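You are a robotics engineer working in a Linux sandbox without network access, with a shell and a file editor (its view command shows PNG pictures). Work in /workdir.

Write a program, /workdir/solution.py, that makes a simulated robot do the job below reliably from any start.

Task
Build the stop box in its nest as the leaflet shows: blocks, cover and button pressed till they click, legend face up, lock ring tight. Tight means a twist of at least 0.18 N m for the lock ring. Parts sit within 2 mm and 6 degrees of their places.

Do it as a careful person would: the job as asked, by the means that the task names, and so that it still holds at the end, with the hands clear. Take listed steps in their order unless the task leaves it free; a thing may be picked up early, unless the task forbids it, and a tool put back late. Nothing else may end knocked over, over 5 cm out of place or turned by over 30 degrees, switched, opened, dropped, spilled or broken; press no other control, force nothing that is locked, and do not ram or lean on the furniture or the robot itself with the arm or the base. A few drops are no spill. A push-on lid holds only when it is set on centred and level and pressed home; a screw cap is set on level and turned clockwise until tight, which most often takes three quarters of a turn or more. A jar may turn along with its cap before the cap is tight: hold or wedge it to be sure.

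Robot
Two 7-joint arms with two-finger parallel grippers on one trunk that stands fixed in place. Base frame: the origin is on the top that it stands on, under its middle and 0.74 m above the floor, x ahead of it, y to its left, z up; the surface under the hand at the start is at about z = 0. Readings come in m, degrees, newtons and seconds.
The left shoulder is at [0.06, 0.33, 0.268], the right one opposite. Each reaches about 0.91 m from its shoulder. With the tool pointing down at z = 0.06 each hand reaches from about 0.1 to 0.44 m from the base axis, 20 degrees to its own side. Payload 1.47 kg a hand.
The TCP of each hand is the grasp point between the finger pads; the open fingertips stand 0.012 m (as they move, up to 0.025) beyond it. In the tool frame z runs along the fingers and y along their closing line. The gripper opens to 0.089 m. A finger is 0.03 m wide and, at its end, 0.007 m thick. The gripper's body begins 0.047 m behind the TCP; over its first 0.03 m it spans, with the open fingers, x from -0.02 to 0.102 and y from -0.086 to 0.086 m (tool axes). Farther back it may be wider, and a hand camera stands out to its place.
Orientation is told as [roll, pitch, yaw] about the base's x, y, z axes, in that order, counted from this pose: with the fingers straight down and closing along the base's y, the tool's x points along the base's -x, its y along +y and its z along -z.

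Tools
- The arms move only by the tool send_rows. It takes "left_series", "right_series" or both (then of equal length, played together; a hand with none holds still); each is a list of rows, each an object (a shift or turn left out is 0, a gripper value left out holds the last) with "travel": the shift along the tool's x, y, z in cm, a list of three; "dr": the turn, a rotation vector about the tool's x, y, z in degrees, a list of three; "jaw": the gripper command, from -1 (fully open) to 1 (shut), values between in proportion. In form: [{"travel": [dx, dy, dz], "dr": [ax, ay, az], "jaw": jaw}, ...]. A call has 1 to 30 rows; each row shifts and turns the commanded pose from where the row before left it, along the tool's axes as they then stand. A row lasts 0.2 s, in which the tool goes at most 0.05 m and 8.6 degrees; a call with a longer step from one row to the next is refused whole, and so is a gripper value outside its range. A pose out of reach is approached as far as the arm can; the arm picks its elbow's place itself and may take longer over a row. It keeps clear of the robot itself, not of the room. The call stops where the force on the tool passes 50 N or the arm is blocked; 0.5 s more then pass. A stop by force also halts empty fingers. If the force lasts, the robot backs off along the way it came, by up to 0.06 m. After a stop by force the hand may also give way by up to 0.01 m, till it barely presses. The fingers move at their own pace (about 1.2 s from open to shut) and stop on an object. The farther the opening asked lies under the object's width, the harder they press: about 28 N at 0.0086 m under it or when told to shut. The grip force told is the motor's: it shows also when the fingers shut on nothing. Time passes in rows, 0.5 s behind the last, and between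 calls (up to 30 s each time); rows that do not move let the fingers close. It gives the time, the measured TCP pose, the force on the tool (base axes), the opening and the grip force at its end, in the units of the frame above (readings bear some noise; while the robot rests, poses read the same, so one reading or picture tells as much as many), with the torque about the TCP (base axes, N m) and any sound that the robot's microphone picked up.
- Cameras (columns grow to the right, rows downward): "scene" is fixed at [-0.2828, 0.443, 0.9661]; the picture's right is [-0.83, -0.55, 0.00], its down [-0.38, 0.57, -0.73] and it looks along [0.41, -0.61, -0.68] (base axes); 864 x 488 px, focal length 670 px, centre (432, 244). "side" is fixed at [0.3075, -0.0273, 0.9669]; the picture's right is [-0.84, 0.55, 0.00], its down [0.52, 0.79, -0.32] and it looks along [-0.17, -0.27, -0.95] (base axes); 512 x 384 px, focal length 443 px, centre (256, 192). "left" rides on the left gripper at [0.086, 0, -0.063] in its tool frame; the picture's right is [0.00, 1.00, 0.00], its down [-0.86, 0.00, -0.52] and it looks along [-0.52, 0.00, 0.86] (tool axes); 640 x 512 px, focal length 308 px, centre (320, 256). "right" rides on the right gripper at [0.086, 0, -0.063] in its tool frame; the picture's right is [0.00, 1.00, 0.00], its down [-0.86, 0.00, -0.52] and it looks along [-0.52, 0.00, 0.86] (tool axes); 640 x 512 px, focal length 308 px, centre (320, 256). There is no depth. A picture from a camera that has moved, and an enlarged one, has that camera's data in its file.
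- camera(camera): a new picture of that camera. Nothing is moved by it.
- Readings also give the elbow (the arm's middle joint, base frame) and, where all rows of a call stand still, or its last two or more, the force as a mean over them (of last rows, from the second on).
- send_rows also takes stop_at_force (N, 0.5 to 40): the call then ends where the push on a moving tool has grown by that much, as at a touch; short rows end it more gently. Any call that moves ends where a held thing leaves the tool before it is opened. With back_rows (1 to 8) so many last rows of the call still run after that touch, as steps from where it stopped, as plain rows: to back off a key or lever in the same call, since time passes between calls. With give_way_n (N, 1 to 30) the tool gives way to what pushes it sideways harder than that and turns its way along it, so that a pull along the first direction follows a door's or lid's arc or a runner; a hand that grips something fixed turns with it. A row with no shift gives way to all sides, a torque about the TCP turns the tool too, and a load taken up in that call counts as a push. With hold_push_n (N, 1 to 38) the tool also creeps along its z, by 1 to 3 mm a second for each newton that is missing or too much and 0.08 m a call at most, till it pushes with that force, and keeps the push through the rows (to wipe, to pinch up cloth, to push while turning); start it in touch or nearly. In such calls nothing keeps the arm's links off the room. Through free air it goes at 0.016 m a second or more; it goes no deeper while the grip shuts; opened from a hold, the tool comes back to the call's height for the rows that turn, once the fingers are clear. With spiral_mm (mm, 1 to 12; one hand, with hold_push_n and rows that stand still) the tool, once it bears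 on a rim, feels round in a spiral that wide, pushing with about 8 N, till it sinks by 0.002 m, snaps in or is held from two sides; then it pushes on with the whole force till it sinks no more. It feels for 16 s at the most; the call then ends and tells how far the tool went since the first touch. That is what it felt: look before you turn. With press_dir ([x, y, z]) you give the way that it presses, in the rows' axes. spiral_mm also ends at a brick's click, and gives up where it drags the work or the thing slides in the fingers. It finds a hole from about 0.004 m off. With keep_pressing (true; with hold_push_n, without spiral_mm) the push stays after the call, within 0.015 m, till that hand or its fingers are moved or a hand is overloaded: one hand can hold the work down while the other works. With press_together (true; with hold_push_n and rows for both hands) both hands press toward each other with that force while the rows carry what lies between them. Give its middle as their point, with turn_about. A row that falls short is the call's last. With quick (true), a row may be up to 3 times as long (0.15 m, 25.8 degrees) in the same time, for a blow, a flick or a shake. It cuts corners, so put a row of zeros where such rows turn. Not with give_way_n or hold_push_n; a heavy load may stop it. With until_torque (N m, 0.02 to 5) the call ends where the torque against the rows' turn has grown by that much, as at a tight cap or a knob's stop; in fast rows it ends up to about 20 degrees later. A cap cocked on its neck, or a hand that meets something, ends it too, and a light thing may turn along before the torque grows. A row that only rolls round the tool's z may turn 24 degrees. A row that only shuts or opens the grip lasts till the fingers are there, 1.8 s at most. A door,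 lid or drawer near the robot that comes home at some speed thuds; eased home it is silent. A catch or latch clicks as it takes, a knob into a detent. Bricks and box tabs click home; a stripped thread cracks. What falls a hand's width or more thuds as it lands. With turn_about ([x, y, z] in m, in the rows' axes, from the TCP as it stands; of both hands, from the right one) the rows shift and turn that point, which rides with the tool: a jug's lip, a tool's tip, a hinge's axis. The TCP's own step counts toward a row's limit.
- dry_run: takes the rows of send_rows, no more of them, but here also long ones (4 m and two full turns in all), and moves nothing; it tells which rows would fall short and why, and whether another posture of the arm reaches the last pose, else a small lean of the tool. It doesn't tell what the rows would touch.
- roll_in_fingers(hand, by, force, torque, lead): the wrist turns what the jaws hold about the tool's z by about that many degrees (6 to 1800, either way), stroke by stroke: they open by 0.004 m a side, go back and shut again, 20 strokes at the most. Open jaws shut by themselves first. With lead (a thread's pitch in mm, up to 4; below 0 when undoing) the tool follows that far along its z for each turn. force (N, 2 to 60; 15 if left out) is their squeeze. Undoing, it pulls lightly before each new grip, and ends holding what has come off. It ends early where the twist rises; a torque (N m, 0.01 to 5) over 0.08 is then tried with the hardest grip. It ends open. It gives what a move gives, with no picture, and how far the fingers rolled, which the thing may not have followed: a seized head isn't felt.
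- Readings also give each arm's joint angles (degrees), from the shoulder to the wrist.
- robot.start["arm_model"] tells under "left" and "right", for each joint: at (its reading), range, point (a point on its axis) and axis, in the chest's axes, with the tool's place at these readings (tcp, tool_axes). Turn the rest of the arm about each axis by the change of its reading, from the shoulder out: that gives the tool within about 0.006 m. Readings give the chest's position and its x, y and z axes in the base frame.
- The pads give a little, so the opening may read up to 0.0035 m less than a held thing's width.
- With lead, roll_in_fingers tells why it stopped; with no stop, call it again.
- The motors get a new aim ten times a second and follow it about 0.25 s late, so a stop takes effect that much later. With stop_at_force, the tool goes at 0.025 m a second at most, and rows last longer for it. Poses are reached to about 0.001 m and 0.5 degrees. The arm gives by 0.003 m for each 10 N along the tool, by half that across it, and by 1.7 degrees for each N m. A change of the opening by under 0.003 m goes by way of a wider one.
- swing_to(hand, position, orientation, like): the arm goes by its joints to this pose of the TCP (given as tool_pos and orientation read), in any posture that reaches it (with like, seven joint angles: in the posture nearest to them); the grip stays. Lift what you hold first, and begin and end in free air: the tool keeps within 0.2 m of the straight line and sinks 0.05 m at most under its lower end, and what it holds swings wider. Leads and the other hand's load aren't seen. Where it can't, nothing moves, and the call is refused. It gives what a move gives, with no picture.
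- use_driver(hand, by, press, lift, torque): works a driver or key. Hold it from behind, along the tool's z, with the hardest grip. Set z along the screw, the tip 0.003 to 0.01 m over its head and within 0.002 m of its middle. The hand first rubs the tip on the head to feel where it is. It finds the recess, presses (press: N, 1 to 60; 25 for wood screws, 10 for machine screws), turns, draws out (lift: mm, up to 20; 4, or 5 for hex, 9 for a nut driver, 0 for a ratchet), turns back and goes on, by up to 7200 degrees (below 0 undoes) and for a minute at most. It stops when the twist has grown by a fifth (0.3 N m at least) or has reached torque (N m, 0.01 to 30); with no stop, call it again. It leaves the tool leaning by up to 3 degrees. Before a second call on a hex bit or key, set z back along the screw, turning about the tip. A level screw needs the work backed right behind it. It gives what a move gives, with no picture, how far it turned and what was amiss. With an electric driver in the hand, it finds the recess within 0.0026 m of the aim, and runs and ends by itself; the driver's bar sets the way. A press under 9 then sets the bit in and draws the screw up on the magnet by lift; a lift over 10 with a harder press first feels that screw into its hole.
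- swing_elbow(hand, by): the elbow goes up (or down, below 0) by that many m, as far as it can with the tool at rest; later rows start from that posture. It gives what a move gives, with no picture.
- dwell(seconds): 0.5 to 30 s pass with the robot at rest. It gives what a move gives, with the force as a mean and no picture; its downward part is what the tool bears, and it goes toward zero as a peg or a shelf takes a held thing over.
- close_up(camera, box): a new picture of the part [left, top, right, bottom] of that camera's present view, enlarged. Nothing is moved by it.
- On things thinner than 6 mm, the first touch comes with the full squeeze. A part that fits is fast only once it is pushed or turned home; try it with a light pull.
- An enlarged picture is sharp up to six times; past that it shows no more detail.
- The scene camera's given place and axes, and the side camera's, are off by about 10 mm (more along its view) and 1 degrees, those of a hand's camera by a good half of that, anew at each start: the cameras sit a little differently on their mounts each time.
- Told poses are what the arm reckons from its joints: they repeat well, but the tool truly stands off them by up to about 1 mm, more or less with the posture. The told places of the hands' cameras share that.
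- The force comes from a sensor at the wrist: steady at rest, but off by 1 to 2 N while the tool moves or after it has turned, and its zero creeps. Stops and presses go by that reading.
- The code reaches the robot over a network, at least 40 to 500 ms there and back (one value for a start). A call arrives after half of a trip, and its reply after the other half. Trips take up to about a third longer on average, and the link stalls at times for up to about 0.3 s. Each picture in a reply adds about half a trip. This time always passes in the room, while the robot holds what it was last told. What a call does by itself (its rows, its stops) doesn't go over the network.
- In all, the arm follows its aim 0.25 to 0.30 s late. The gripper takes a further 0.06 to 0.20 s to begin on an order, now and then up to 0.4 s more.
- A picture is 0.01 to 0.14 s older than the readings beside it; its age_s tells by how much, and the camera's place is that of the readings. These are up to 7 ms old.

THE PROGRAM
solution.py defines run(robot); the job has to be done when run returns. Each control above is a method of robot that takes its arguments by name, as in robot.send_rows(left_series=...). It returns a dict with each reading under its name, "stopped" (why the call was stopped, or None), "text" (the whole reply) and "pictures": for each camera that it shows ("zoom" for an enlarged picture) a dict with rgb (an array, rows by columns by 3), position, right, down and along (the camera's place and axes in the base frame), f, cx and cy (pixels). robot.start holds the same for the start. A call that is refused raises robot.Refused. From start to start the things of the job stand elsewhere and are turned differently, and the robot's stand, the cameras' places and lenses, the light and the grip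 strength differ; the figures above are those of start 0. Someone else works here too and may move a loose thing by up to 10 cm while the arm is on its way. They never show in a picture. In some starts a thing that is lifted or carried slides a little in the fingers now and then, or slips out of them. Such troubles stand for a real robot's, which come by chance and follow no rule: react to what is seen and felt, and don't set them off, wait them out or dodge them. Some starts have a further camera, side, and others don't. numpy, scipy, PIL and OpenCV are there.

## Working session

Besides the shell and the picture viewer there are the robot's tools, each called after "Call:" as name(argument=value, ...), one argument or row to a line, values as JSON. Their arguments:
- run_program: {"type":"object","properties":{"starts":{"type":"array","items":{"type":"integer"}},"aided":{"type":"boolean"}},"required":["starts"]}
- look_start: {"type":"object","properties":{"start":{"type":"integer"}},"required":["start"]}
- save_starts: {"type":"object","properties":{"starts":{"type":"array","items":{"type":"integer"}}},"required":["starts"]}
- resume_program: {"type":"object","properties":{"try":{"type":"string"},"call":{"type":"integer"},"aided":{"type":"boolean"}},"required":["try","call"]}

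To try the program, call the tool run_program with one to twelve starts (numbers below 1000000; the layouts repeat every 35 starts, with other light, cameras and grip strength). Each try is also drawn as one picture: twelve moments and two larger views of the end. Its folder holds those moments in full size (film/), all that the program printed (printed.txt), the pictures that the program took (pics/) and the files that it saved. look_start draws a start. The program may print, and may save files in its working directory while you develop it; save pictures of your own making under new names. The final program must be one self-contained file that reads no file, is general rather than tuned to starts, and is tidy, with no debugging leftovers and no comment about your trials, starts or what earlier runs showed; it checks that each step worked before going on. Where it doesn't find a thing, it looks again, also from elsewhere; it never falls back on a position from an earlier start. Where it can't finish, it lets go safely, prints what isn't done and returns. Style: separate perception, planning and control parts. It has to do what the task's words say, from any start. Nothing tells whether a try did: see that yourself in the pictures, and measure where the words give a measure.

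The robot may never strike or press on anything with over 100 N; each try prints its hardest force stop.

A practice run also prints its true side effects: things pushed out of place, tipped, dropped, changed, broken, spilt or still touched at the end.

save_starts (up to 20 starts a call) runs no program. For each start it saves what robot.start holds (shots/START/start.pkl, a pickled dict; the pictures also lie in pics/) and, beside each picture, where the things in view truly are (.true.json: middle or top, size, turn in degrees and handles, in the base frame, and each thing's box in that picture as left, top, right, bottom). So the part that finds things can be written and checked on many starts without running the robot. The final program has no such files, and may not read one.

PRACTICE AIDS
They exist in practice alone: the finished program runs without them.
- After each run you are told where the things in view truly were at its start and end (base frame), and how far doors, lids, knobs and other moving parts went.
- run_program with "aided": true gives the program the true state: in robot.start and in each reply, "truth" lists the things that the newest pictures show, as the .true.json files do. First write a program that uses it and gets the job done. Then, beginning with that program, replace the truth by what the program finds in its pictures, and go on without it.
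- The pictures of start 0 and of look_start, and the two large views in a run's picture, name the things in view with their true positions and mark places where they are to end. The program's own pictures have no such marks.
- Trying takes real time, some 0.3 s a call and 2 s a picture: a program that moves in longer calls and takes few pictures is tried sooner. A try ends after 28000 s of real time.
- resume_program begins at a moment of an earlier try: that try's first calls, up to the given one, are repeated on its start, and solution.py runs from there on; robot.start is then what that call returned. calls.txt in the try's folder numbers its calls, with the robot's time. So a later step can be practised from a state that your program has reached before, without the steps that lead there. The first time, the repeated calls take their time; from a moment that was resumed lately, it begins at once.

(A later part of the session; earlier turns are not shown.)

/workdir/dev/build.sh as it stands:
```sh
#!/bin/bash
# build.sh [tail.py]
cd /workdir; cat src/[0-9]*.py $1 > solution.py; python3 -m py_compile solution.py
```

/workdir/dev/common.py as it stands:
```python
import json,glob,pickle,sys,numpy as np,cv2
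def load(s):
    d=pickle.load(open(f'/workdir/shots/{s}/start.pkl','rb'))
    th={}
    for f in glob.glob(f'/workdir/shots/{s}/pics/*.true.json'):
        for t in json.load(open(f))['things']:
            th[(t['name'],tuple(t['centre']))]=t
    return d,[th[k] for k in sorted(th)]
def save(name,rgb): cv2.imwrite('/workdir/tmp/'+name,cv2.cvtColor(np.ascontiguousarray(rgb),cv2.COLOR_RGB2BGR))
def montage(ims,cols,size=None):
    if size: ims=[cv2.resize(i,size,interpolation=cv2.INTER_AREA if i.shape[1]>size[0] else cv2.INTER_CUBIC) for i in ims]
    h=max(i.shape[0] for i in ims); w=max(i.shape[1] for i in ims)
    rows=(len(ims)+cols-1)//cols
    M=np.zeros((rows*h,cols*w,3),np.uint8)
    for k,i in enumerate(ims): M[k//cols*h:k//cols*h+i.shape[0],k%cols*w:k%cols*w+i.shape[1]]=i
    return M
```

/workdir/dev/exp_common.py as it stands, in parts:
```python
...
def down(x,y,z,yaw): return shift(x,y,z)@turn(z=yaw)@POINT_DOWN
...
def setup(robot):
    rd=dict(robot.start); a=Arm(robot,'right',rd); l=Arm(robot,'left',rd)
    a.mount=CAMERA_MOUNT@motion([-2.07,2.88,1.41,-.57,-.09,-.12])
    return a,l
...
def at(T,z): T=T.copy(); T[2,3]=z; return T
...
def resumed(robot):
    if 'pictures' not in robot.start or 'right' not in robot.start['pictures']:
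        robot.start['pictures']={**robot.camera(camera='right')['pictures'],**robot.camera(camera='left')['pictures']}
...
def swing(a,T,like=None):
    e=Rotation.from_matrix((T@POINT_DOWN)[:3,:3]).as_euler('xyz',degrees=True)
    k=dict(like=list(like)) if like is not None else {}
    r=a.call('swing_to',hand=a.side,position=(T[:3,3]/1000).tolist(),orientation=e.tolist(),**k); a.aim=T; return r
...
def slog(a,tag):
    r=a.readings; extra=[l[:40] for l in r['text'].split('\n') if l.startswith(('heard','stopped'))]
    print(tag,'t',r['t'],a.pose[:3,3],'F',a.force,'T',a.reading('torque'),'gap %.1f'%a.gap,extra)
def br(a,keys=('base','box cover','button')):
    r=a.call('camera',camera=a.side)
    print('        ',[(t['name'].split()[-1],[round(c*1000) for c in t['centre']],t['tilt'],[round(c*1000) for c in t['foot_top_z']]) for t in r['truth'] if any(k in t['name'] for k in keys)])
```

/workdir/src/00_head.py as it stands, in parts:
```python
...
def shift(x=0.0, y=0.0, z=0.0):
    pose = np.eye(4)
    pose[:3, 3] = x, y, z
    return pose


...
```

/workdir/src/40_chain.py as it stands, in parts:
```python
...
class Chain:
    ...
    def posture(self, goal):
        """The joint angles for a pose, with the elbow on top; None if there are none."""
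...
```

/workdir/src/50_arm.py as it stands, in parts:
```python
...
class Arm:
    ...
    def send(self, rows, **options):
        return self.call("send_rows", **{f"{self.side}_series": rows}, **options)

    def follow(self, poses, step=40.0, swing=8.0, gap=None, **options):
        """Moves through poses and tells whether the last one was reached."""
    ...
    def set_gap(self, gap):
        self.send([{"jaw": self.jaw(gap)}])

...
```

```bash
cd /workdir; cat dev/e2.py; sed -E 's/ J \[[^]]*\]//; s/err \[[^]]*\] //' runs/007_start0/printed.txt | cut -c1-200 | head -60;  echo; sed -E 's/ J \[[^]]*\]//; s/err \[[^]]*\] //' runs/009_start0/printed.txt | cut -c1-200 | head -60
```

```text
def run(robot):
    resumed(robot); a,l=setup(robot)
    T=shift(198,-572,0)@turn(z=65)
    g=shift(0,0,14+fingertip(68))@POINT_DOWN
    T=see(a,COVER,T,HUE,'cover',55)
    a.follow([shift(z=50)@T@g,T@g],step=10); log(a,'at')
    a.set_gap(0); log(a,'shut')
    G=inverse(a.pose)@T
    a.follow([shift(z=80)@a.aim],step=15); log(a,'lift')
    G=inhand(a,COVER,G,HUE,'cover_held',55)
    print(G)
    fly(a,down(300,-250,250,90),250)
    a.follow([shift(300,-150,280)@turn(x=80)@turn(z=90)@POINT_DOWN]); log(a,'tilt')
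    l.follow([shift(250,60,330)@turn(x=-70)@POINT_DOWN]); log(l,'left')
    keep(l.look(),'under_full')
    keep(l.look(moved(a.pose@G,(0,0,10)),60),'under')
    l.follow([down(400,250,340,0)])
    a.follow([down(300,-250,250,90)]); log(a,'back')
['stopped', 'text', 't', 'left_tool_pos', 'left_orientation', 'left_contact_force', 'left_torque', 'left_finger_gap', 'left_grip_force', 'left_joint angles', 'left_elbow', 'right_tool_pos', 'right_ori
go t 99.3 [ 284.7 -377.2  130. ] [0.3, 0.0, 47.4] F [-0.7 -2.4  0. ] T [0.35, -0.1, -0.02] gap 60.5 0.1 ['right hand out of reach, approached as far as the arm can: row 19 (row 19: joint 2, 7 at its e
    cable gland [0.284, -0.41, 0.025] -89.0 2 [0.014, 0.036]
    legend plate [0.308, -0.06, 0.018] -90.0 0 [0.016, 0.019]
    stop box cover [0.198, -0.572, 0.031] 65.0 0 [0.0, 0.061]
    lock ring [0.346, -0.152, 0.005] 32.0 0 [0.0, 0.01]
    mushroom button [0.166, -0.233, 0.014] 140.0 0 [0.0, 0.028]
    red contact block [0.283, -0.381, 0.033] 91.0 0 [0.011, 0.055]
    green contact block [0.283, -0.365, 0.032] 91.0 0 [0.01, 0.054]
    red contact block [0.283, -0.349, 0.033] -89.0 0 [0.011, 0.055]
    stop box base [0.283, -0.365, 0.021] -89.0 0 [0.006, 0.036]
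    joint cover [0.273, 0.225, 0.083] -90.0 0 [0.044, 0.122]
    worn brake disc [0.233, 0.09, 0.008] -80.0 0 [0.0, 0.016]
go t 101.2 [ 284.6 -377.4  130. ] [0.3, 0.2, 47.8] F [-0.7 -2.4  0.1] T [0.36, -0.1, -0.01] gap 14.4 0.1 ['right hand out of reach, approached as far as the arm can: row 2 (row 2: joint 2, 7 at its en
goal [ 283.31 -388.86   72.93]
touch t 108.5 [ 285.1 -349.3  125.3] [1.0, 5.8, 60.6] F [ 0.  -0.2  0. ] T [0.03, 0.0, 0.0] gap 14.4 0.0 []
push6 t 109.7 [ 284.6 -347.8  120.1] [1.3, 6.3, 60.6] F [ 0.2 -0.3  0.2] T [0.06, 0.02, 0.0] gap 14.4 0.0 ['right hand out of reach, approached as far as the arm can: row 3 (row 3: joint 2, 7 at its e
push10 t 110.5 [ 284.2 -346.9  118.7] [1.3, 6.3, 60.7] F [ 0.1 -0.1  0.1] T [0.01, 0.01, -0.01] gap 14.4 0.1 ['right hand out of reach, approached as far as the arm can: row 1 (row 1: joint 2, 7 at it
push15 t 111.3 [ 284.1 -345.4  116.5] [1.3, 6.3, 60.7] F [0.1 0.2 0.2] T [-0.02, 0.02, 0.01] gap 14.4 0.0 ['right hand out of reach, approached as far as the arm can: row 1 (row 1: joint 2, 7 at its e
push20 t 112.1 [ 283.7 -344.9  114.5] [1.3, 6.3, 60.6] F [0.3 0.  0. ] T [0.0, 0.04, 0.0] gap 14.4 0.1 ['right hand out of reach, approached as far as the arm can: row 1 (row 1: joint 2, 7 at its end 
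push30 t 112.9 [ 283.3 -344.   112.6] [1.3, 6.3, 60.6] F [ 0.3 -0.1  0.2] T [0.02, 0.05, -0.01] gap 14.4 0.1 ['right hand out of reach, approached as far as the arm can: row 1 (row 1: joint 2, 7 at it
rest t 114.0 [ 283.2 -344.   112.6] [1.3, 6.3, 60.7] F [ 0.5 -0.2  0.2] T [0.03, 0.08, -0.01] gap 14.4 0.0 []
lift t 115.2 [ 283.2 -344.1  142.1] [1.0, 6.1, 60.9] F [ 0.3 -0.1 -0.2] T [0.03, 0.04, -0.01] gap 14.4 0.0 []
go t 116.2 [ 283.5 -346.1  139. ] [1.0, 5.6, 63.1] F [ 0.3 -0.2  0.2] T [0.05, 0.03, -0.01] gap 14.4 0.0 ['right hand out of reach, approached as far as the arm can: row 2 (row 2: joint 2, 7 at its en
goal [ 283.37 -365.66   72.93]
touch t 118.2 [ 283.  -343.7  137.7] [1.3, 6.1, 64.1] F [ 0.   0.  -0.3] T [-0.01, 0.01, 0.0] gap 14.4 0.1 ['right hand out of reach, approached as far as the arm can: row 2 (row 2: joint 2, 7 at its 
push6 t 119.4 [ 282.4 -343.   133.2] [1.3, 6.1, 64.1] F [-0.2  0.1  0.2] T [-0.02, -0.03, 0.01] gap 14.4 0.1 ['right hand out of reach, approached as far as the arm can: row 3 (row 3: joint 2, 7 at it
push10 t 120.2 [ 281.8 -341.8  131.1] [1.3, 6.1, 64.1] F [ 0.   0.  -0.1] T [0.01, 0.01, 0.01] gap 14.4 0.1 ['right hand out of reach, approached as far as the arm can: row 1 (row 1: joint 2, 7 at its
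push15 t 121.0 [ 281.7 -340.5  130. ] [1.3, 6.1, 64.1] F [-0.1 -0.4 -0.2] T [0.07, -0.01, 0.0] gap 14.4 0.2 ['right hand out of reach, approached as far as the arm can: row 1 (row 1: joint 2, 7 at its
push20 t 121.7 [ 281.9 -339.   127.6] [1.3, 6.1, 64.1] F [-0.6 -0.2 -0.4] T [0.04, -0.09, 0.0] gap 14.4 0.0 ['right hand out of reach, approached as far as the arm can: row 1 (row 1: joint 2, 7 at its
push30 t 122.5 [ 281.3 -338.1  125.7] [1.3, 6.1, 64.1] F [-0.2 -0.1 -0.2] T [0.01, -0.03, 0.01] gap 14.4 0.1 ['right hand out of reach, approached as far as the arm can: row 1 (row 1: joint 2, 7 at it
rest t 123.7 [ 281.3 -338.1  125.7] [1.3, 6.1, 64.1] F [-0.2 -0.1 -0.2] T [0.01, -0.03, 0.02] gap 14.4 0.1 []
lift t 124.6 [ 281.8 -339.6  155.7] [1.2, 6.1, 64.1] F [ 0.1 -0.2 -0.4] T [0.02, 0.0, -0.01] gap 14.4 0.1 []
go t 125.6 [ 281.8 -339.4  149.9] [1.2, 5.4, 66.8] F [ 0.1 -0.2 -0.1] T [0.03, 0.0, 0.01] gap 14.4 0.0 ['right hand out of reach, approached as far as the arm can: row 2 (row 2: joint 2, 7 at its end 
goal [ 283.44 -342.46   72.93]
touch t 127.6 [ 281.2 -337.   147.8] [1.2, 5.5, 67.3] F [0.1 0.2 0.1] T [-0.01, 0.02, -0.01] gap 14.4 0.1 ['right hand out of reach, approached as far as the arm can: row 2 (row 2: joint 2, 7 at its e
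push6 t 128.8 [ 280.7 -335.7  144.2] [1.5, 5.9, 67.3] F [0.2 0.1 0.2] T [0.0, 0.03, -0.01] gap 14.4 0.1 ['right hand out of reach, approached as far as the arm can: row 3 (row 3: joint 2, 7 at its end
push10 t 129.6 [ 280.3 -334.6  142.8] [1.4, 5.9, 67.3] F [0.  0.2 0.3] T [-0.01, 0.0, 0.0] gap 14.4 0.1 ['right hand out of reach, approached as far as the arm can: row 1 (row 1: joint 2, 7 at its end
push15 t 130.4 [ 280.5 -333.3  140.8] [1.5, 5.9, 67.3] F [ 0.3 -0.1  0.3] T [0.03, 0.03, -0.02] gap 14.4 0.1 ['right hand out of reach, approached as far as the arm can: row 1 (row 1: joint 2, 7 at it
push20 t 131.2 [ 279.8 -332.4  139.7] [1.5, 5.9, 67.3] F [-0.1  0.3  0.3] T [-0.02, -0.02, 0.0] gap 14.4 0.0 ['right hand out of reach, approached as far as the arm can: row 1 (row 1: joint 2, 7 at it
push30 t 131.9 [ 279.3 -331.6  137.7] [1.5, 5.9, 67.3] F [-0.1  0.2  0.1] T [-0.02, -0.02, 0.0] gap 14.4 0.0 ['right hand out of reach, approached as far as the arm can: row 1 (row 1: joint 2, 7 at it
rest t 133.1 [ 279.3 -331.5  137.8] [1.5, 5.9, 67.3] F [-0.1 -0.1  0. ] T [0.01, -0.01, 0.0] gap 14.4 0.1 []
lift t 134.1 [ 280.  -332.5  166.9] [1.3, 5.8, 67.3] F [ 0.1 -0.2  0.1] T [0.05, 0.02, -0.02] gap 14.4 0.0 []
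go t 135.9 [ 279.7 -335.8  163.6] [1.1, 5.1, 69.9] F [0.4 0.3 0.2] T [-0.02, 0.05, -0.01] gap 60.5 0.0 ['right hand out of reach, approached as far as the arm can: row 2 (row 2: joint 2, 7 at its end 
    cable gland [0.284, -0.41, 0.025] -89.0 2 [0.014, 0.036]
    legend plate [0.308, -0.06, 0.018] -90.0 0 [0.016, 0.019]
    stop box cover [0.198, -0.572, 0.031] 65.0 0 [0.0, 0.061]
    lock ring [0.346, -0.152, 0.005] 32.0 0 [0.0, 0.01]
    mushroom button [0.166, -0.233, 0.014] 140.0 0 [0.0, 0.028]
    red contact block [0.283, -0.381, 0.033] 91.0 0 [0.011, 0.055]
    green contact block [0.283, -0.365, 0.032] 91.0 0 [0.01, 0.054]
    red contact block [0.283, -0.349, 0.033] -89.0 0 [0.011, 0.055]
    stop box base [0.283, -0.365, 0.021] -89.0 0 [0.006, 0.036]
    joint cover [0.273, 0.225, 0.083] -90.0 0 [0.044, 0.122]
    worn brake disc [0.233, 0.09, 0.008] -80.0 0 [0.0, 0.016]
go t 139.9 [ 197.5 -572.2  107.1] [-0.1, 0.1, -25.0] F [ 0.6  1.4 -0.5] T [-0.22, 0.08, 0.0] gap 88.4 0.0 []
    cable gland [0.284, -0.41, 0.025] -89.0 2 [0.014, 0.036]
    legend plate [0.308, -0.06, 0.018] -90.0 0 [0.016, 0.019]
    stop box cover [0.198, -0.572, 0.031] 65.0 0 [0.0, 0.061]
    lock ring [0.346, -0.152, 0.005] 32.0 0 [0.0, 0.01]

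swing True t 100.1 [ 283.7 -366.   129.6] [0.0, 0.0, 90.1] F [ 0.2  0.2 -0.3] T [-0.04, 0.04, 0.0] gap 14.4 0.0 []
swing True t 101.0 [ 283.5 -389.2  100.3] [0.0, -0.1, 90.2] F [ 0.4 -0.4 -0.2] T [0.04, 0.06, 0.0] gap 14.4 0.0 []
down t 102.0 [ 283.2 -388.8   84.9] [0.1, -0.1, 89.8] F [ 0.1  0.2 -0.3] T [-0.02, 0.02, -0.01] gap 14.4 0.0 []
goal [ 283.31 -388.86   72.93]
touch t 104.0 [ 284.  -389.3   75.8] [0.1, -0.1, 89.7] F [-0.5  0.   1. ] T [0.04, 0.0, 0.0] gap 14.4 0.1 ['heard: snap', "stopped in row 7 (right hand): the force on the tool changed by as much as wa
push6 t 105.4 [ 284.2 -389.2   75.7] [-0.1, -0.1, 89.7] F [0.3 0.1 4.3] T [0.01, 0.0, -0.01] gap 14.4 0.0 []
push10 t 106.8 [ 284.4 -389.3   75.6] [0.0, -0.1, 89.7] F [-2.3  0.5  9.9] T [0.08, 0.1, -0.01] gap 14.4 0.0 []
push15 t 108.2 [ 284.5 -389.1   75.6] [0.1, -0.2, 89.7] F [-4.1  1.  15. ] T [0.12, 0.22, -0.01] gap 14.8 1.1 []
push20 t 109.6 [ 284.7 -389.3   75.5] [0.2, -0.4, 89.7] F [-6.3  1.2 18.9] T [0.2, 0.27, -0.01] gap 15.1 2.8 []
push30 t 111.0 [ 285.4 -389.4   75.1] [0.4, -0.4, 89.6] F [-10.5  -0.4  29.6] T [0.22, 0.44, -0.02] gap 16.0 5.3 []
rest t 111.9 [ 285.4 -389.4   75.1] [0.4, -0.4, 89.6] F [-10.6  -0.2  29.6] T [0.2, 0.43, -0.05] gap 16.0 4.8 []
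lift t 112.9 [ 283.8 -389.1   76.8] [0.2, 0.0, 89.6] F [ 0.1 -0.1  0.1] T [0.02, 0.02, 0.0] gap 14.0 0.1 ['stopped in row 2 (right hand): the held thing left the tool; the commanded pose is now the me
swing True t 114.6 [ 282.6 -365.6  100.1] [-0.1, 0.1, 90.0] F [-0.2  0.  -0.1] T [0.0, -0.03, 0.01] gap 14.0 0.1 []
down t 115.3 [ 283.2 -365.8   84.5] [-0.1, -0.1, 90.0] F [ 0.3 -0.1 -0.1] T [0.02, 0.03, 0.0] gap 14.0 0.1 []
goal [ 283.37 -365.66   72.93]
touch t 117.2 [ 283.4 -365.8   76.4] [-0.2, -0.1, 90.0] F [0.1 0.1 0.2] T [-0.02, 0.02, 0.0] gap 14.0 0.1 ['heard: snap', "stopped in row 7 (right hand): the force on the tool changed by as much as wa
push6 t 118.6 [ 284.2 -365.9   75.8] [-0.3, 0.0, 90.0] F [-0.3 -0.1  4.3] T [-0.02, 0.04, -0.01] gap 14.0 0.2 []
push10 t 120.0 [ 284.6 -365.9   75.7] [-0.1, 0.0, 90.0] F [-3.   0.7 10.4] T [-0.07, 0.15, -0.04] gap 14.8 1.9 []
push15 t 121.4 [ 284.7 -365.9   75.6] [0.0, 0.1, 89.8] F [-5.4  1.  15.7] T [0.01, 0.22, -0.04] gap 14.8 1.4 []
push20 t 122.8 [ 284.9 -365.9   75.5] [0.1, 0.1, 89.8] F [-7.2  1.1 18.5] T [0.02, 0.25, -0.05] gap 15.1 2.4 []
push30 t 124.1 [ 285.3 -365.9   75.3] [0.2, 0.0, 89.8] F [-10.3   4.5  29.6] T [0.04, 0.53, -0.06] gap 16.0 4.3 []
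rest t 125.1 [ 285.3 -366.    75.3] [0.2, 0.0, 89.8] F [-10.2   4.2  29.5] T [0.04, 0.53, -0.06] gap 16.0 4.9 []
lift t 126.1 [ 283.8 -366.    77.3] [0.4, 0.0, 89.7] F [-0.1  0.1 -0.1] T [-0.01, 0.0, 0.0] gap 14.0 0.1 ['stopped in row 2 (right hand): the held thing left the tool; the commanded pose is now the me
swing True t 127.7 [ 283.7 -342.5  100.6] [0.0, -0.1, 89.8] F [ 0.1  0.1 -0.3] T [-0.02, 0.02, 0.01] gap 14.0 0.0 []
down t 128.5 [ 283.1 -342.1   85.2] [0.0, 0.0, 89.7] F [0.3 0.  0.4] T [-0.01, 0.04, 0.0] gap 14.0 0.1 []
goal [ 283.44 -342.46   72.93]
touch t 130.4 [ 283.6 -342.1   75.9] [0.0, 0.0, 89.7] F [-0.2 -0.2  0.4] T [0.03, -0.03, -0.01] gap 14.0 0.0 ["stopped in row 6 (right hand): the force on the tool changed by as much as was asked; the
push6 t 131.8 [ 283.8 -342.3   75.9] [-0.1, 0.0, 89.8] F [-1.6  2.   5.2] T [-0.01, 0.02, 0.01] gap 14.4 0.5 []
push10 t 133.2 [ 283.9 -342.3   75.8] [0.0, 0.0, 89.8] F [-2.9  2.5  8.4] T [0.02, 0.1, 0.02] gap 14.4 1.0 []
push15 t 134.5 [ 284.2 -342.3   75.6] [0.1, 0.0, 89.8] F [-5.2  3.1 13.8] T [0.01, 0.21, 0.01] gap 14.8 1.8 []
push20 t 135.9 [ 284.5 -342.2   75.5] [0.2, 0.1, 89.7] F [-7.8  3.8 19.5] T [-0.07, 0.32, 0.0] gap 15.7 3.6 []
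push30 t 137.3 [ 284.8 -342.    75.2] [0.4, 0.3, 89.7] F [-11.7   1.2  30.1] T [-0.2, 0.57, 0.01] gap 16.4 5.6 []
rest t 138.3 [ 284.8 -342.    75.2] [0.4, 0.3, 89.7] F [-11.7   1.3  30.1] T [-0.2, 0.56, 0.02] gap 16.4 5.5 []
lift t 139.3 [ 283.5 -342.7   77.4] [0.3, 0.2, 89.7] F [ 0.2 -0.1 -0.5] T [0.02, 0.05, 0.01] gap 14.0 0.1 ['stopped in row 2 (right hand): the held thing left the tool; the commanded pose is now the m
swing True t 141.7 [ 284.2 -365.6  130.1] [0.0, -0.2, 89.7] F [-0.3 -0.1 -0.3] T [0.02, -0.05, -0.01] gap 88.7 0.1 []
    cable gland [0.284, -0.41, 0.025] -90.0 2 [0.014, 0.036]
    legend plate [0.308, -0.06, 0.018] -90.0 0 [0.016, 0.019]
    lock ring [0.346, -0.152, 0.005] 32.0 0 [0.0, 0.01]
    mushroom button [0.166, -0.233, 0.014] 140.0 0 [0.0, 0.028]
    red contact block [0.283, -0.381, 0.032] 90.0 0 [0.01, 0.054]
    green contact block [0.283, -0.365, 0.032] 91.0 0 [0.01, 0.054]
    red contact block [0.283, -0.349, 0.032] -89.0 0 [0.01, 0.054]
    stop box base [0.283, -0.365, 0.021] -90.0 0 [0.006, 0.036]
swing True t 144.4 [ 198.  -572.5  160.4] [0.0, -0.3, 65.0] F [-0.2 -0.2 -0.2] T [0.04, -0.02, 0.0] gap 88.7 0.1 []
down t 145.4 [ 197.9 -572.9  107.2] [0.1, -0.2, 65.1] F [-0.4 -0.3  0.2] T [0.05, -0.06, 0.01] gap 88.7 0.0 []
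    cable gland [0.284, -0.41, 0.025] -90.0 2 [0.014, 0.036]
    legend plate [0.308, -0.06, 0.018] -90.0 0 [0.016, 0.019]
    stop box cover [0.198, -0.572, 0.031] 65.0 0 [0.0, 0.061]
    lock ring [0.346, -0.152, 0.005] 32.0 0 [0.0, 0.01]
    mushroom button [0.166, -0.233, 0.014] 140.0 0 [0.0, 0.028]
    red contact block [0.283, -0.381, 0.032] 90.0 0 [0.01, 0.054]
    green contact block [0.283, -0.365, 0.032] 91.0 0 [0.01, 0.054]
    red contact block [0.283, -0.349, 0.032] -89.0 0 [0.01, 0.054]
    stop box base [0.283, -0.365, 0.021] -90.0 0 [0.006, 0.036]
swing True t 146.3 [ 198.1 -571.8  107.2] [0.1, -0.2, 65.1] F [-0.2 -0.5 -0.1] T [0.08, -0.03, 0.01] gap 88.4 0.0 []
Traceback (most recent call last):
```

```bash
cd /workdir/dev && cat > e10.py <<'EOF'
def snapped(a): return 'snap' in a.readings['text']
def run(robot):
    resumed(robot); a,l=setup(robot); slog(a,'start'); br(a)
    a.set_gap(60); a.follow([at(a.aim,140)]); a.set_gap(62)
    T=down(283.3,-365.7,125,135); a.swing(T,a.chain.posture(T))
    a.follow([at(T,90)],step=15); done=False
    for f in (2,4,6,10,15):
        a.follow([at(T,74)],step=2,stop_at_force=f); slog(a,'press%d'%f); br(a)
        if snapped(a): done=True; break
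    a.follow([at(T,125)],step=15); br(a)
    T=down(283.3,-365.7,125,90); a.set_gap(88); a.swing(T,a.chain.posture(T))
    T=at(T,62); a.follow([T],step=15); a.set_gap(0); slog(a,'shut'); br(a)
    for h in (0,3,8,20,45,70):
        if done: break
        a.follow([shift(z=h)@T],step=6); slog(a,'up %g'%h); br(a)
        a.follow([shift(z=-4)@T],step=3,stop_at_force=4); slog(a,'down'); br(a)
        if snapped(a): break
        r=a.send([{}]*4,hold_push_n=8); a.aim=a.pose; slog(a,'push'); br(a)
        if snapped(a): break
        r=a.send([{}]*4,hold_push_n=1); a.aim=a.pose
    a.follow([shift(z=6)@T],step=3); slog(a,'pull'); br(a)
    a.follow([shift(z=-4)@T],step=2,stop_at_force=4); slog(a,'down'); br(a)
    a.set_gap(88); slog(a,'open'); br(a)
    a.follow([at(a.aim,170)],step=15)
EOF
cat exp_common.py e10.py > /tmp/t.py; ./build.sh /tmp/t.py
```

```text
(no output)
```

Call:
resume_program(
  try="016_start0",
  call=303,
  aided=true,
)

```text
start 0: the program ran to its end; ended at 436 s after 74 calls; force stops 0; side effects: none; picture: runs/020_start0/film.png
truly, at the start (base frame, m): cable gland middle [0.176, -0.045, 0.01], turned -157.0 degrees; legend plate middle [0.308, -0.06, 0.018], turned -90.0 degrees; stop box cover middle [0.198, -0.572, 0.031], turned 65.0 degrees; lock ring middle [0.346, -0.152, 0.005], turned 32.0 degrees; mushroom button middle [0.166, -0.233, 0.014], turned 140.0 degrees; red contact block middle [0.219, -0.1, 0.022], turned 74.0 degrees; green contact block middle [0.384, -0.247, 0.022], turned 71.0 degrees; red contact block middle [0.422, -0.38, 0.022], turned -62.0 degrees; leaflet middle [0.571, -0.2, 0.133], turned -89.0 degrees; stop box base middle [0.283, -0.365, 0.021], turned -90.0 degrees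; worn brake disc middle [0.233, 0.09, 0.008], turned -80.0 degrees; leaflet middle [0.572, 0.295, 0.133], turned -90.0 degrees
truly, at the end (base frame, m): cable gland middle [0.285, -0.41, 0.035], turned -90.0 degrees; legend plate middle [0.285, -0.366, 0.074], turned -90.0 degrees; stop box cover middle [0.285, -0.365, 0.07], turned 90.0 degrees; lock ring middle [0.285, -0.365, 0.08], turned -11.0 degrees; mushroom button middle [0.285, -0.365, 0.102], turned 99.0 degrees; stop box base middle [0.285, -0.366, 0.031], turned -90.0 degrees; joint cover middle [0.273, 0.225, 0.083], turned -90.0 degrees; leaflet middle [0.572, 0.295, 0.133], turned -90.0 degrees; leaflet middle [0.571, -0.2, 0.133], turned -89.0 degrees; worn brake disc middle [0.233, 0.09, 0.008], turned -80.0 degrees
[283, -366, 70], 1, [39, 101]), ('button', [283, -366, 102], 1, [88, 117]), ('base', [283, -366, 31], 1, [16, 47])]
push t 410.5 [ 283.6 -366.2   72.2] F [-2.4  2.4  4.9] T [-0.18, -0.14, 0.07] gap 68.0 []
         [('cover', [283, -366, 69], 1, [38, 100]), ('button', [283, -366, 102], 1, [87, 116]), ('base', [283, -366, 31], 1, [15, 46])]
up 45 t 413.8 [ 283.  -366.3  106.6] F [-0.2  0.  -2. ] T [0.01, -0.03, -0.01] gap 68.0 []
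         [('cover', [283, -366, 104], 0, [73, 134]), ('button', [283, -366, 136], 0, [122, 150]), ('base', [283, -366, 65], 0, [50, 80])]
down t 417.2 [ 283.3 -366.1   73. ] F [ 0.1  0.  -2. ] T [0.02, 0.02, 0.01] gap 68.0 ['stopped in row 14 (right hand): the forc']
         [('cover', [283, -366, 70], 0, [39, 101]), ('button', [283, -366, 102], 0, [88, 117]), ('base', [283, -366, 31], 0, [16, 47])]
push t 418.6 [ 283.8 -366.1   72.7] F [-2.4  0.8  3.1] T [-0.15, -0.01, -0.03] gap 68.0 []
         [('cover', [284, -366, 70], 0, [39, 100]), ('button', [284, -366, 102], 0, [88, 116]), ('base', [283, -366, 31], 0, [16, 46])]
up 70 t 422.7 [ 282.7 -365.4  131.5] F [ 0.1  0.  -2.1] T [0.0, 0.01, 0.0] gap 68.0 []
         [('cover', [283, -365, 128], 0, [98, 159]), ('button', [283, -365, 161], 0, [147, 175]), ('base', [283, -365, 90], 0, [75, 105])]
down t 427.7 [ 283.3 -365.7   72.6] F [-0.2  0.1 -2.2] T [-0.01, -0.04, 0.01] gap 68.0 ['stopped in row 22 (right hand): the forc']
         [('cover', [283, -366, 70], 0, [39, 100]), ('button', [283, -366, 102], 0, [88, 116]), ('base', [283, -366, 31], 0, [16, 46])]
push t 429.1 [ 284.7 -365.9   72.6] F [-0.7  0.   4. ] T [-0.01, 0.03, 0.02] gap 68.0 []
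         [('cover', [284, -366, 70], 0, [39, 100]), ('button', [284, -366, 102], 0, [88, 116]), ('base', [284, -366, 31], 0, [16, 46])]
pull t 431.6 [ 285.1 -365.6   72.6] F [-2.7  0.2  9.6] T [0.18, -0.04, 0.03] gap 68.0 []
         [('cover', [285, -365, 70], 0, [39, 100]), ('button', [285, -365, 102], 0, [88, 116]), ('base', [285, -365, 31], 0, [16, 46])]
down t 432.7 [ 284.6 -365.6   72.7] F [-0.1  0.3 -2.3] T [-0.04, -0.01, 0.01] gap 68.0 ['stopped in row 2 (right hand): the force']
         [('cover', [284, -365, 70], 0, [39, 100]), ('button', [284, -365, 102], 0, [88, 116]), ('base', [284, -365, 31], 0, [16, 46])]
open t 433.9 [ 283.7 -365.2   72.6] F [ 0.   0.4 -0.2] T [-0.05, 0.01, 0.0] gap 88.0 []
         [('cover', [285, -365, 70], 0, [39, 100]), ('button', [285, -365, 102], 0, [88, 116]), ('base', [285, -366, 31], 0, [16, 46])]
```

```bash
cd /workdir; cut -c1-200 runs/020_start0/printed.txt | head -80
```

```text
start t 369.3 [ 284.1 -366.1  111.4] F [-1.5  0.6  0.6] T [0.04, 0.02, -0.01] gap 39.2 []
         [('cover', [284, -366, 60], 0, [29, 90]), ('button', [284, -366, 92], 0, [78, 106]), ('base', [283, -365, 21], 0, [6, 36])]
press2 t 377.5 [ 283.7 -365.4   83.2] F [-0.6  0.5  1. ] T [-0.03, 0.0, -0.02] gap 61.9 ['heard: snap', 'stopped in row 6 (right hand): the force']
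         [('cover', [283, -365, 60], 0, [29, 90]), ('button', [283, -365, 92], 0, [78, 106]), ('base', [283, -365, 21], 0, [6, 36])]
press4 t 378.6 [ 284.1 -365.5   83.2] F [-0.1 -0.1  0.6] T [0.0, 0.02, 0.01] gap 61.9 ['stopped in row 2 (right hand): the force']
         [('cover', [283, -365, 60], 0, [29, 90]), ('button', [283, -365, 92], 0, [78, 106]), ('base', [283, -365, 21], 0, [6, 36])]
press6 t 379.9 [ 283.9 -365.6   83.2] F [-0.6  0.4  1.2] T [-0.02, 0.05, -0.04] gap 61.9 ['stopped in row 3 (right hand): the force']
         [('cover', [283, -365, 60], 0, [29, 90]), ('button', [283, -365, 92], 0, [78, 106]), ('base', [283, -365, 21], 0, [6, 36])]
press10 t 381.3 [ 284.1 -365.7   83.2] F [-0.6  0.5  1.8] T [-0.06, 0.05, -0.03] gap 61.9 ['stopped in row 4 (right hand): the force']
         [('cover', [283, -365, 60], 0, [29, 90]), ('button', [283, -365, 92], 0, [78, 106]), ('base', [283, -365, 21], 0, [6, 36])]
press15 t 383.1 [ 284.3 -365.4   82.9] F [-1.   0.5  2.6] T [-0.03, 0.03, -0.04] gap 61.9 ['stopped in row 5 (right hand): the force']
         [('cover', [283, -365, 60], 0, [29, 90]), ('button', [283, -365, 92], 0, [78, 106]), ('base', [283, -365, 21], 0, [6, 36])]
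         [('cover', [283, -365, 60], 0, [29, 90]), ('button', [283, -365, 92], 0, [78, 106]), ('base', [283, -365, 21], 0, [6, 36])]
shut t 391.0 [ 283.4 -365.5   62.5] F [-0.3 -0.5  0.4] T [0.09, -0.05, -0.01] gap 68.0 []
         [('cover', [283, -365, 60], 0, [29, 90]), ('button', [283, -365, 92], 0, [78, 106]), ('base', [283, -365, 21], 0, [6, 36])]
up 0 t 391.8 [ 283.4 -365.5   62.5] F [-0.4 -0.4  0.5] T [0.09, -0.06, -0.01] gap 68.0 []
         [('cover', [283, -365, 60], 0, [29, 90]), ('button', [283, -365, 92], 0, [78, 106]), ('base', [283, -365, 21], 0, [6, 36])]
down t 392.9 [ 283.4 -365.5   62.5] F [-0.1  0.2  0.5] T [0.0, -0.01, 0.0] gap 68.0 ['stopped in row 2 (right hand): the force']
         [('cover', [283, -365, 60], 0, [29, 90]), ('button', [283, -365, 92], 0, [78, 106]), ('base', [283, -365, 21], 0, [6, 36])]
push t 394.4 [ 283.7 -365.5   62.5] F [-3.1  0.8  6.5] T [-0.02, 0.06, -0.01] gap 68.0 []
         [('cover', [283, -365, 60], 0, [29, 90]), ('button', [283, -365, 92], 0, [78, 106]), ('base', [283, -365, 21], 0, [6, 36])]
up 3 t 396.6 [ 282.9 -365.4   64.3] F [ 0.   0.1 -2.3] T [-0.01, 0.0, 0.0] gap 68.0 []
         [('cover', [283, -365, 61], 0, [31, 92]), ('button', [283, -365, 94], 0, [80, 108]), ('base', [283, -365, 23], 0, [8, 38])]
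down t 397.9 [ 282.9 -365.5   62.8] F [-0.1  0.  -1.5] T [0.03, 0.03, 0.01] gap 68.0 ['stopped in row 2 (right hand): the force']
         [('cover', [283, -365, 60], 0, [29, 90]), ('button', [283, -365, 92], 0, [78, 106]), ('base', [283, -365, 21], 0, [6, 36])]
push t 399.4 [ 283.9 -365.4   62.7] F [-3.4  1.   5.8] T [0.01, 0.11, 0.01] gap 68.0 []
         [('cover', [283, -365, 60], 0, [29, 90]), ('button', [283, -365, 92], 0, [78, 106]), ('base', [283, -365, 21], 0, [6, 36])]
up 8 t 401.9 [ 283.3 -365.5   68.8] F [ 1.2  1.  -2.7] T [0.06, -0.08, 0.02] gap 68.0 []
         [('cover', [283, -365, 66], 0, [35, 97]), ('button', [283, -365, 98], 0, [84, 112]), ('base', [283, -365, 27], 0, [12, 42])]
down t 403.1 [ 283.3 -365.2   65. ] F [ 1.4  0.3 -2.4] T [0.04, -0.02, -0.03] gap 68.0 ['stopped in row 3 (right hand): the force']
         [('cover', [283, -365, 62], 0, [31, 93]), ('button', [283, -365, 95], 0, [80, 109]), ('base', [283, -365, 23], 0, [8, 39])]
push t 404.6 [ 283.2 -365.5   62.6] F [-2.9  3.7  8.5] T [0.16, -0.06, -0.01] gap 68.0 []
         [('cover', [283, -365, 60], 0, [29, 90]), ('button', [283, -365, 92], 0, [78, 106]), ('base', [283, -365, 21], 0, [6, 36])]
up 20 t 407.5 [ 282.5 -366.1   81.1] F [ 0.1  0.1 -2. ] T [-0.01, 0.02, -0.01] gap 68.0 []
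         [('cover', [283, -366, 79], 1, [48, 110]), ('button', [283, -366, 111], 1, [97, 125]), ('base', [282, -366, 40], 1, [25, 55])]
down t 409.1 [ 283.3 -366.2   72.9] F [-0.2 -0.1 -1.9] T [0.02, -0.05, 0.01] gap 68.0 ['stopped in row 5 (right hand): the force']
         [('cover', [283, -366, 70], 1, [39, 101]), ('button', [283, -366, 102], 1, [88, 117]), ('base', [283, -366, 31], 1, [16, 47])]
push t 410.5 [ 283.6 -366.2   72.2] F [-2.4  2.4  4.9] T [-0.18, -0.14, 0.07] gap 68.0 []
         [('cover', [283, -366, 69], 1, [38, 100]), ('button', [283, -366, 102], 1, [87, 116]), ('base', [283, -366, 31], 1, [15, 46])]
up 45 t 413.8 [ 283.  -366.3  106.6] F [-0.2  0.  -2. ] T [0.01, -0.03, -0.01] gap 68.0 []
         [('cover', [283, -366, 104], 0, [73, 134]), ('button', [283, -366, 136], 0, [122, 150]), ('base', [283, -366, 65], 0, [50, 80])]
down t 417.2 [ 283.3 -366.1   73. ] F [ 0.1  0.  -2. ] T [0.02, 0.02, 0.01] gap 68.0 ['stopped in row 14 (right hand): the forc']
         [('cover', [283, -366, 70], 0, [39, 101]), ('button', [283, -366, 102], 0, [88, 117]), ('base', [283, -366, 31], 0, [16, 47])]
push t 418.6 [ 283.8 -366.1   72.7] F [-2.4  0.8  3.1] T [-0.15, -0.01, -0.03] gap 68.0 []
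         [('cover', [284, -366, 70], 0, [39, 100]), ('button', [284, -366, 102], 0, [88, 116]), ('base', [283, -366, 31], 0, [16, 46])]
up 70 t 422.7 [ 282.7 -365.4  131.5] F [ 0.1  0.  -2.1] T [0.0, 0.01, 0.0] gap 68.0 []
         [('cover', [283, -365, 128], 0, [98, 159]), ('button', [283, -365, 161], 0, [147, 175]), ('base', [283, -365, 90], 0, [75, 105])]
down t 427.7 [ 283.3 -365.7   72.6] F [-0.2  0.1 -2.2] T [-0.01, -0.04, 0.01] gap 68.0 ['stopped in row 22 (right hand): the forc']
         [('cover', [283, -366, 70], 0, [39, 100]), ('button', [283, -366, 102], 0, [88, 116]), ('base', [283, -366, 31], 0, [16, 46])]
push t 429.1 [ 284.7 -365.9   72.6] F [-0.7  0.   4. ] T [-0.01, 0.03, 0.02] gap 68.0 []
         [('cover', [284, -366, 70], 0, [39, 100]), ('button', [284, -366, 102], 0, [88, 116]), ('base', [284, -366, 31], 0, [16, 46])]
pull t 431.6 [ 285.1 -365.6   72.6] F [-2.7  0.2  9.6] T [0.18, -0.04, 0.03] gap 68.0 []
         [('cover', [285, -365, 70], 0, [39, 100]), ('button', [285, -365, 102], 0, [88, 116]), ('base', [285, -365, 31], 0, [16, 46])]
down t 432.7 [ 284.6 -365.6   72.7] F [-0.1  0.3 -2.3] T [-0.04, -0.01, 0.01] gap 68.0 ['stopped in row 2 (right hand): the force']
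         [('cover', [284, -365, 70], 0, [39, 100]), ('button', [284, -365, 102], 0, [88, 116]), ('base', [284, -365, 31], 0, [16, 46])]
open t 433.9 [ 283.7 -365.2   72.6] F [ 0.   0.4 -0.2] T [-0.05, 0.01, 0.0] gap 88.0 []
         [('cover', [285, -365, 70], 0, [39, 100]), ('button', [285, -365, 102], 0, [88, 116]), ('base', [285, -366, 31], 0, [16, 46])]
```

```bash
cd /workdir/dev; cat > /tmp/v.py <<'EOF'
import sys; sys.path.insert(0,'/workdir/dev')
from common import *
ims=[pickle.load(open(f'/workdir/runs/004_start0/{n}.pkl','rb')) for n in ('g-1','g0','g1','g2','g3','own0')]
print([ (list(i.keys())) for i in ims][:1])
save('o.png',montage([i['rgb'] if 'rgb' in i else i['pictures']['right']['rgb'] for i in ims],3,(640,512)))
EOF
python3 /tmp/v.py; cat ../runs/004_start0/solution.py | tail -30
cat > /tmp/v2.py <<'EOF'
import sys; sys.path.insert(0,'/workdir/dev')
from common import *
ims=[]
for s in (1,11,14,23,27,31):
    d,th=load(s); ims.append(d['pictures']['scene']['rgb'])
save('o2.png',montage(ims,2))
EOF
python3 /tmp/v2.py
```

```text
[['position', 'right', 'down', 'along', 'f', 'cx', 'cy', 'age_s', 'rgb']]
    return np.stack([pic['cx']+pic['f']*(d@np.array(pic['right']))/z,pic['cy']+pic['f']*(d@np.array(pic['down']))/z],-1)
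def run(robot):
    b=Bot(robot)
    b.move('left',[0.40,0.25,0.33])
    b.move('right',[0.33,-0.30,0.2],rot([0,0,90]))
    print(b.last['right_joint angles'])
    for i in range(3):
        r=b.call('send_rows',right_series=[{}]); print('zero',r['right_tool_pos'],r['right_orientation'],r['t'])
    for d in [0.02]*6+[-0.02]*6+[0.1]*3+[-0.1]*3:
        r=b.call('send_rows',right_series=[{'travel':[d,0,0]}]); print(d,r['right_tool_pos'],r['right_orientation'],r['t'])
    for d in [0.02]*4+[-0.02]*4:
        r=b.call('send_rows',right_series=[{'travel':[0,d,0]}]); print(d,r['right_tool_pos'],r['right_orientation'],r['t'])
    for d in [0.2]*4+[-0.2]*4:
        r=b.call('send_rows',right_series=[{'dr':[0,0,d]}]); print(d,r['right_tool_pos'],r['right_orientation'],r['t'])
    for j in [-0.8,-0.5,0,0.3,0.6,0.8,0.9,1,0.5,-1]:
        r=b.call('send_rows',right_series=[{'jaw':j}]); print('jaw',j,r['right_finger_gap'],r['right_grip_force'],r['t'],r['right_tool_pos'])
    p0,Ra=b.pose('right')
    for p,yaw in [([0.233,-0.365,0.05],90),([0.2,-0.33,0.03],90),([0.18,-0.33,0.03],90),([0.16,-0.34,0.04],90),([0.16,-0.34,0.04],180),([-0.02,0.17,0.04],180)]:
        rows=b.rows(p0,Ra,np.array(p),rot([0,0,yaw]),step=10,deg=360)
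        r=robot.dry_run(right_series=rows); print(p,yaw,r['text'],[k for k in r])
    # look at the right gripper with the left camera
    b.move('right',[0.30,-0.15,0.2],rot([0,0,90]))
    b.move('left',[0.30,0.12,0.17],rot([0,0,-90])@Rot.from_euler('y',-45,degrees=True).as_matrix())
    for j in [-1,0,1]:
        b.call('send_rows',right_series=[{'jaw':j}])
        pic=b.snap('left','g%d'%j)
        pic=b.snap('right','own%d'%j)
    b.move('right',[0.30,-0.15,0.2],rot([0,0,180]),jaw=0)
    b.snap('left','g2')
    b.snap('scene','g3')
```

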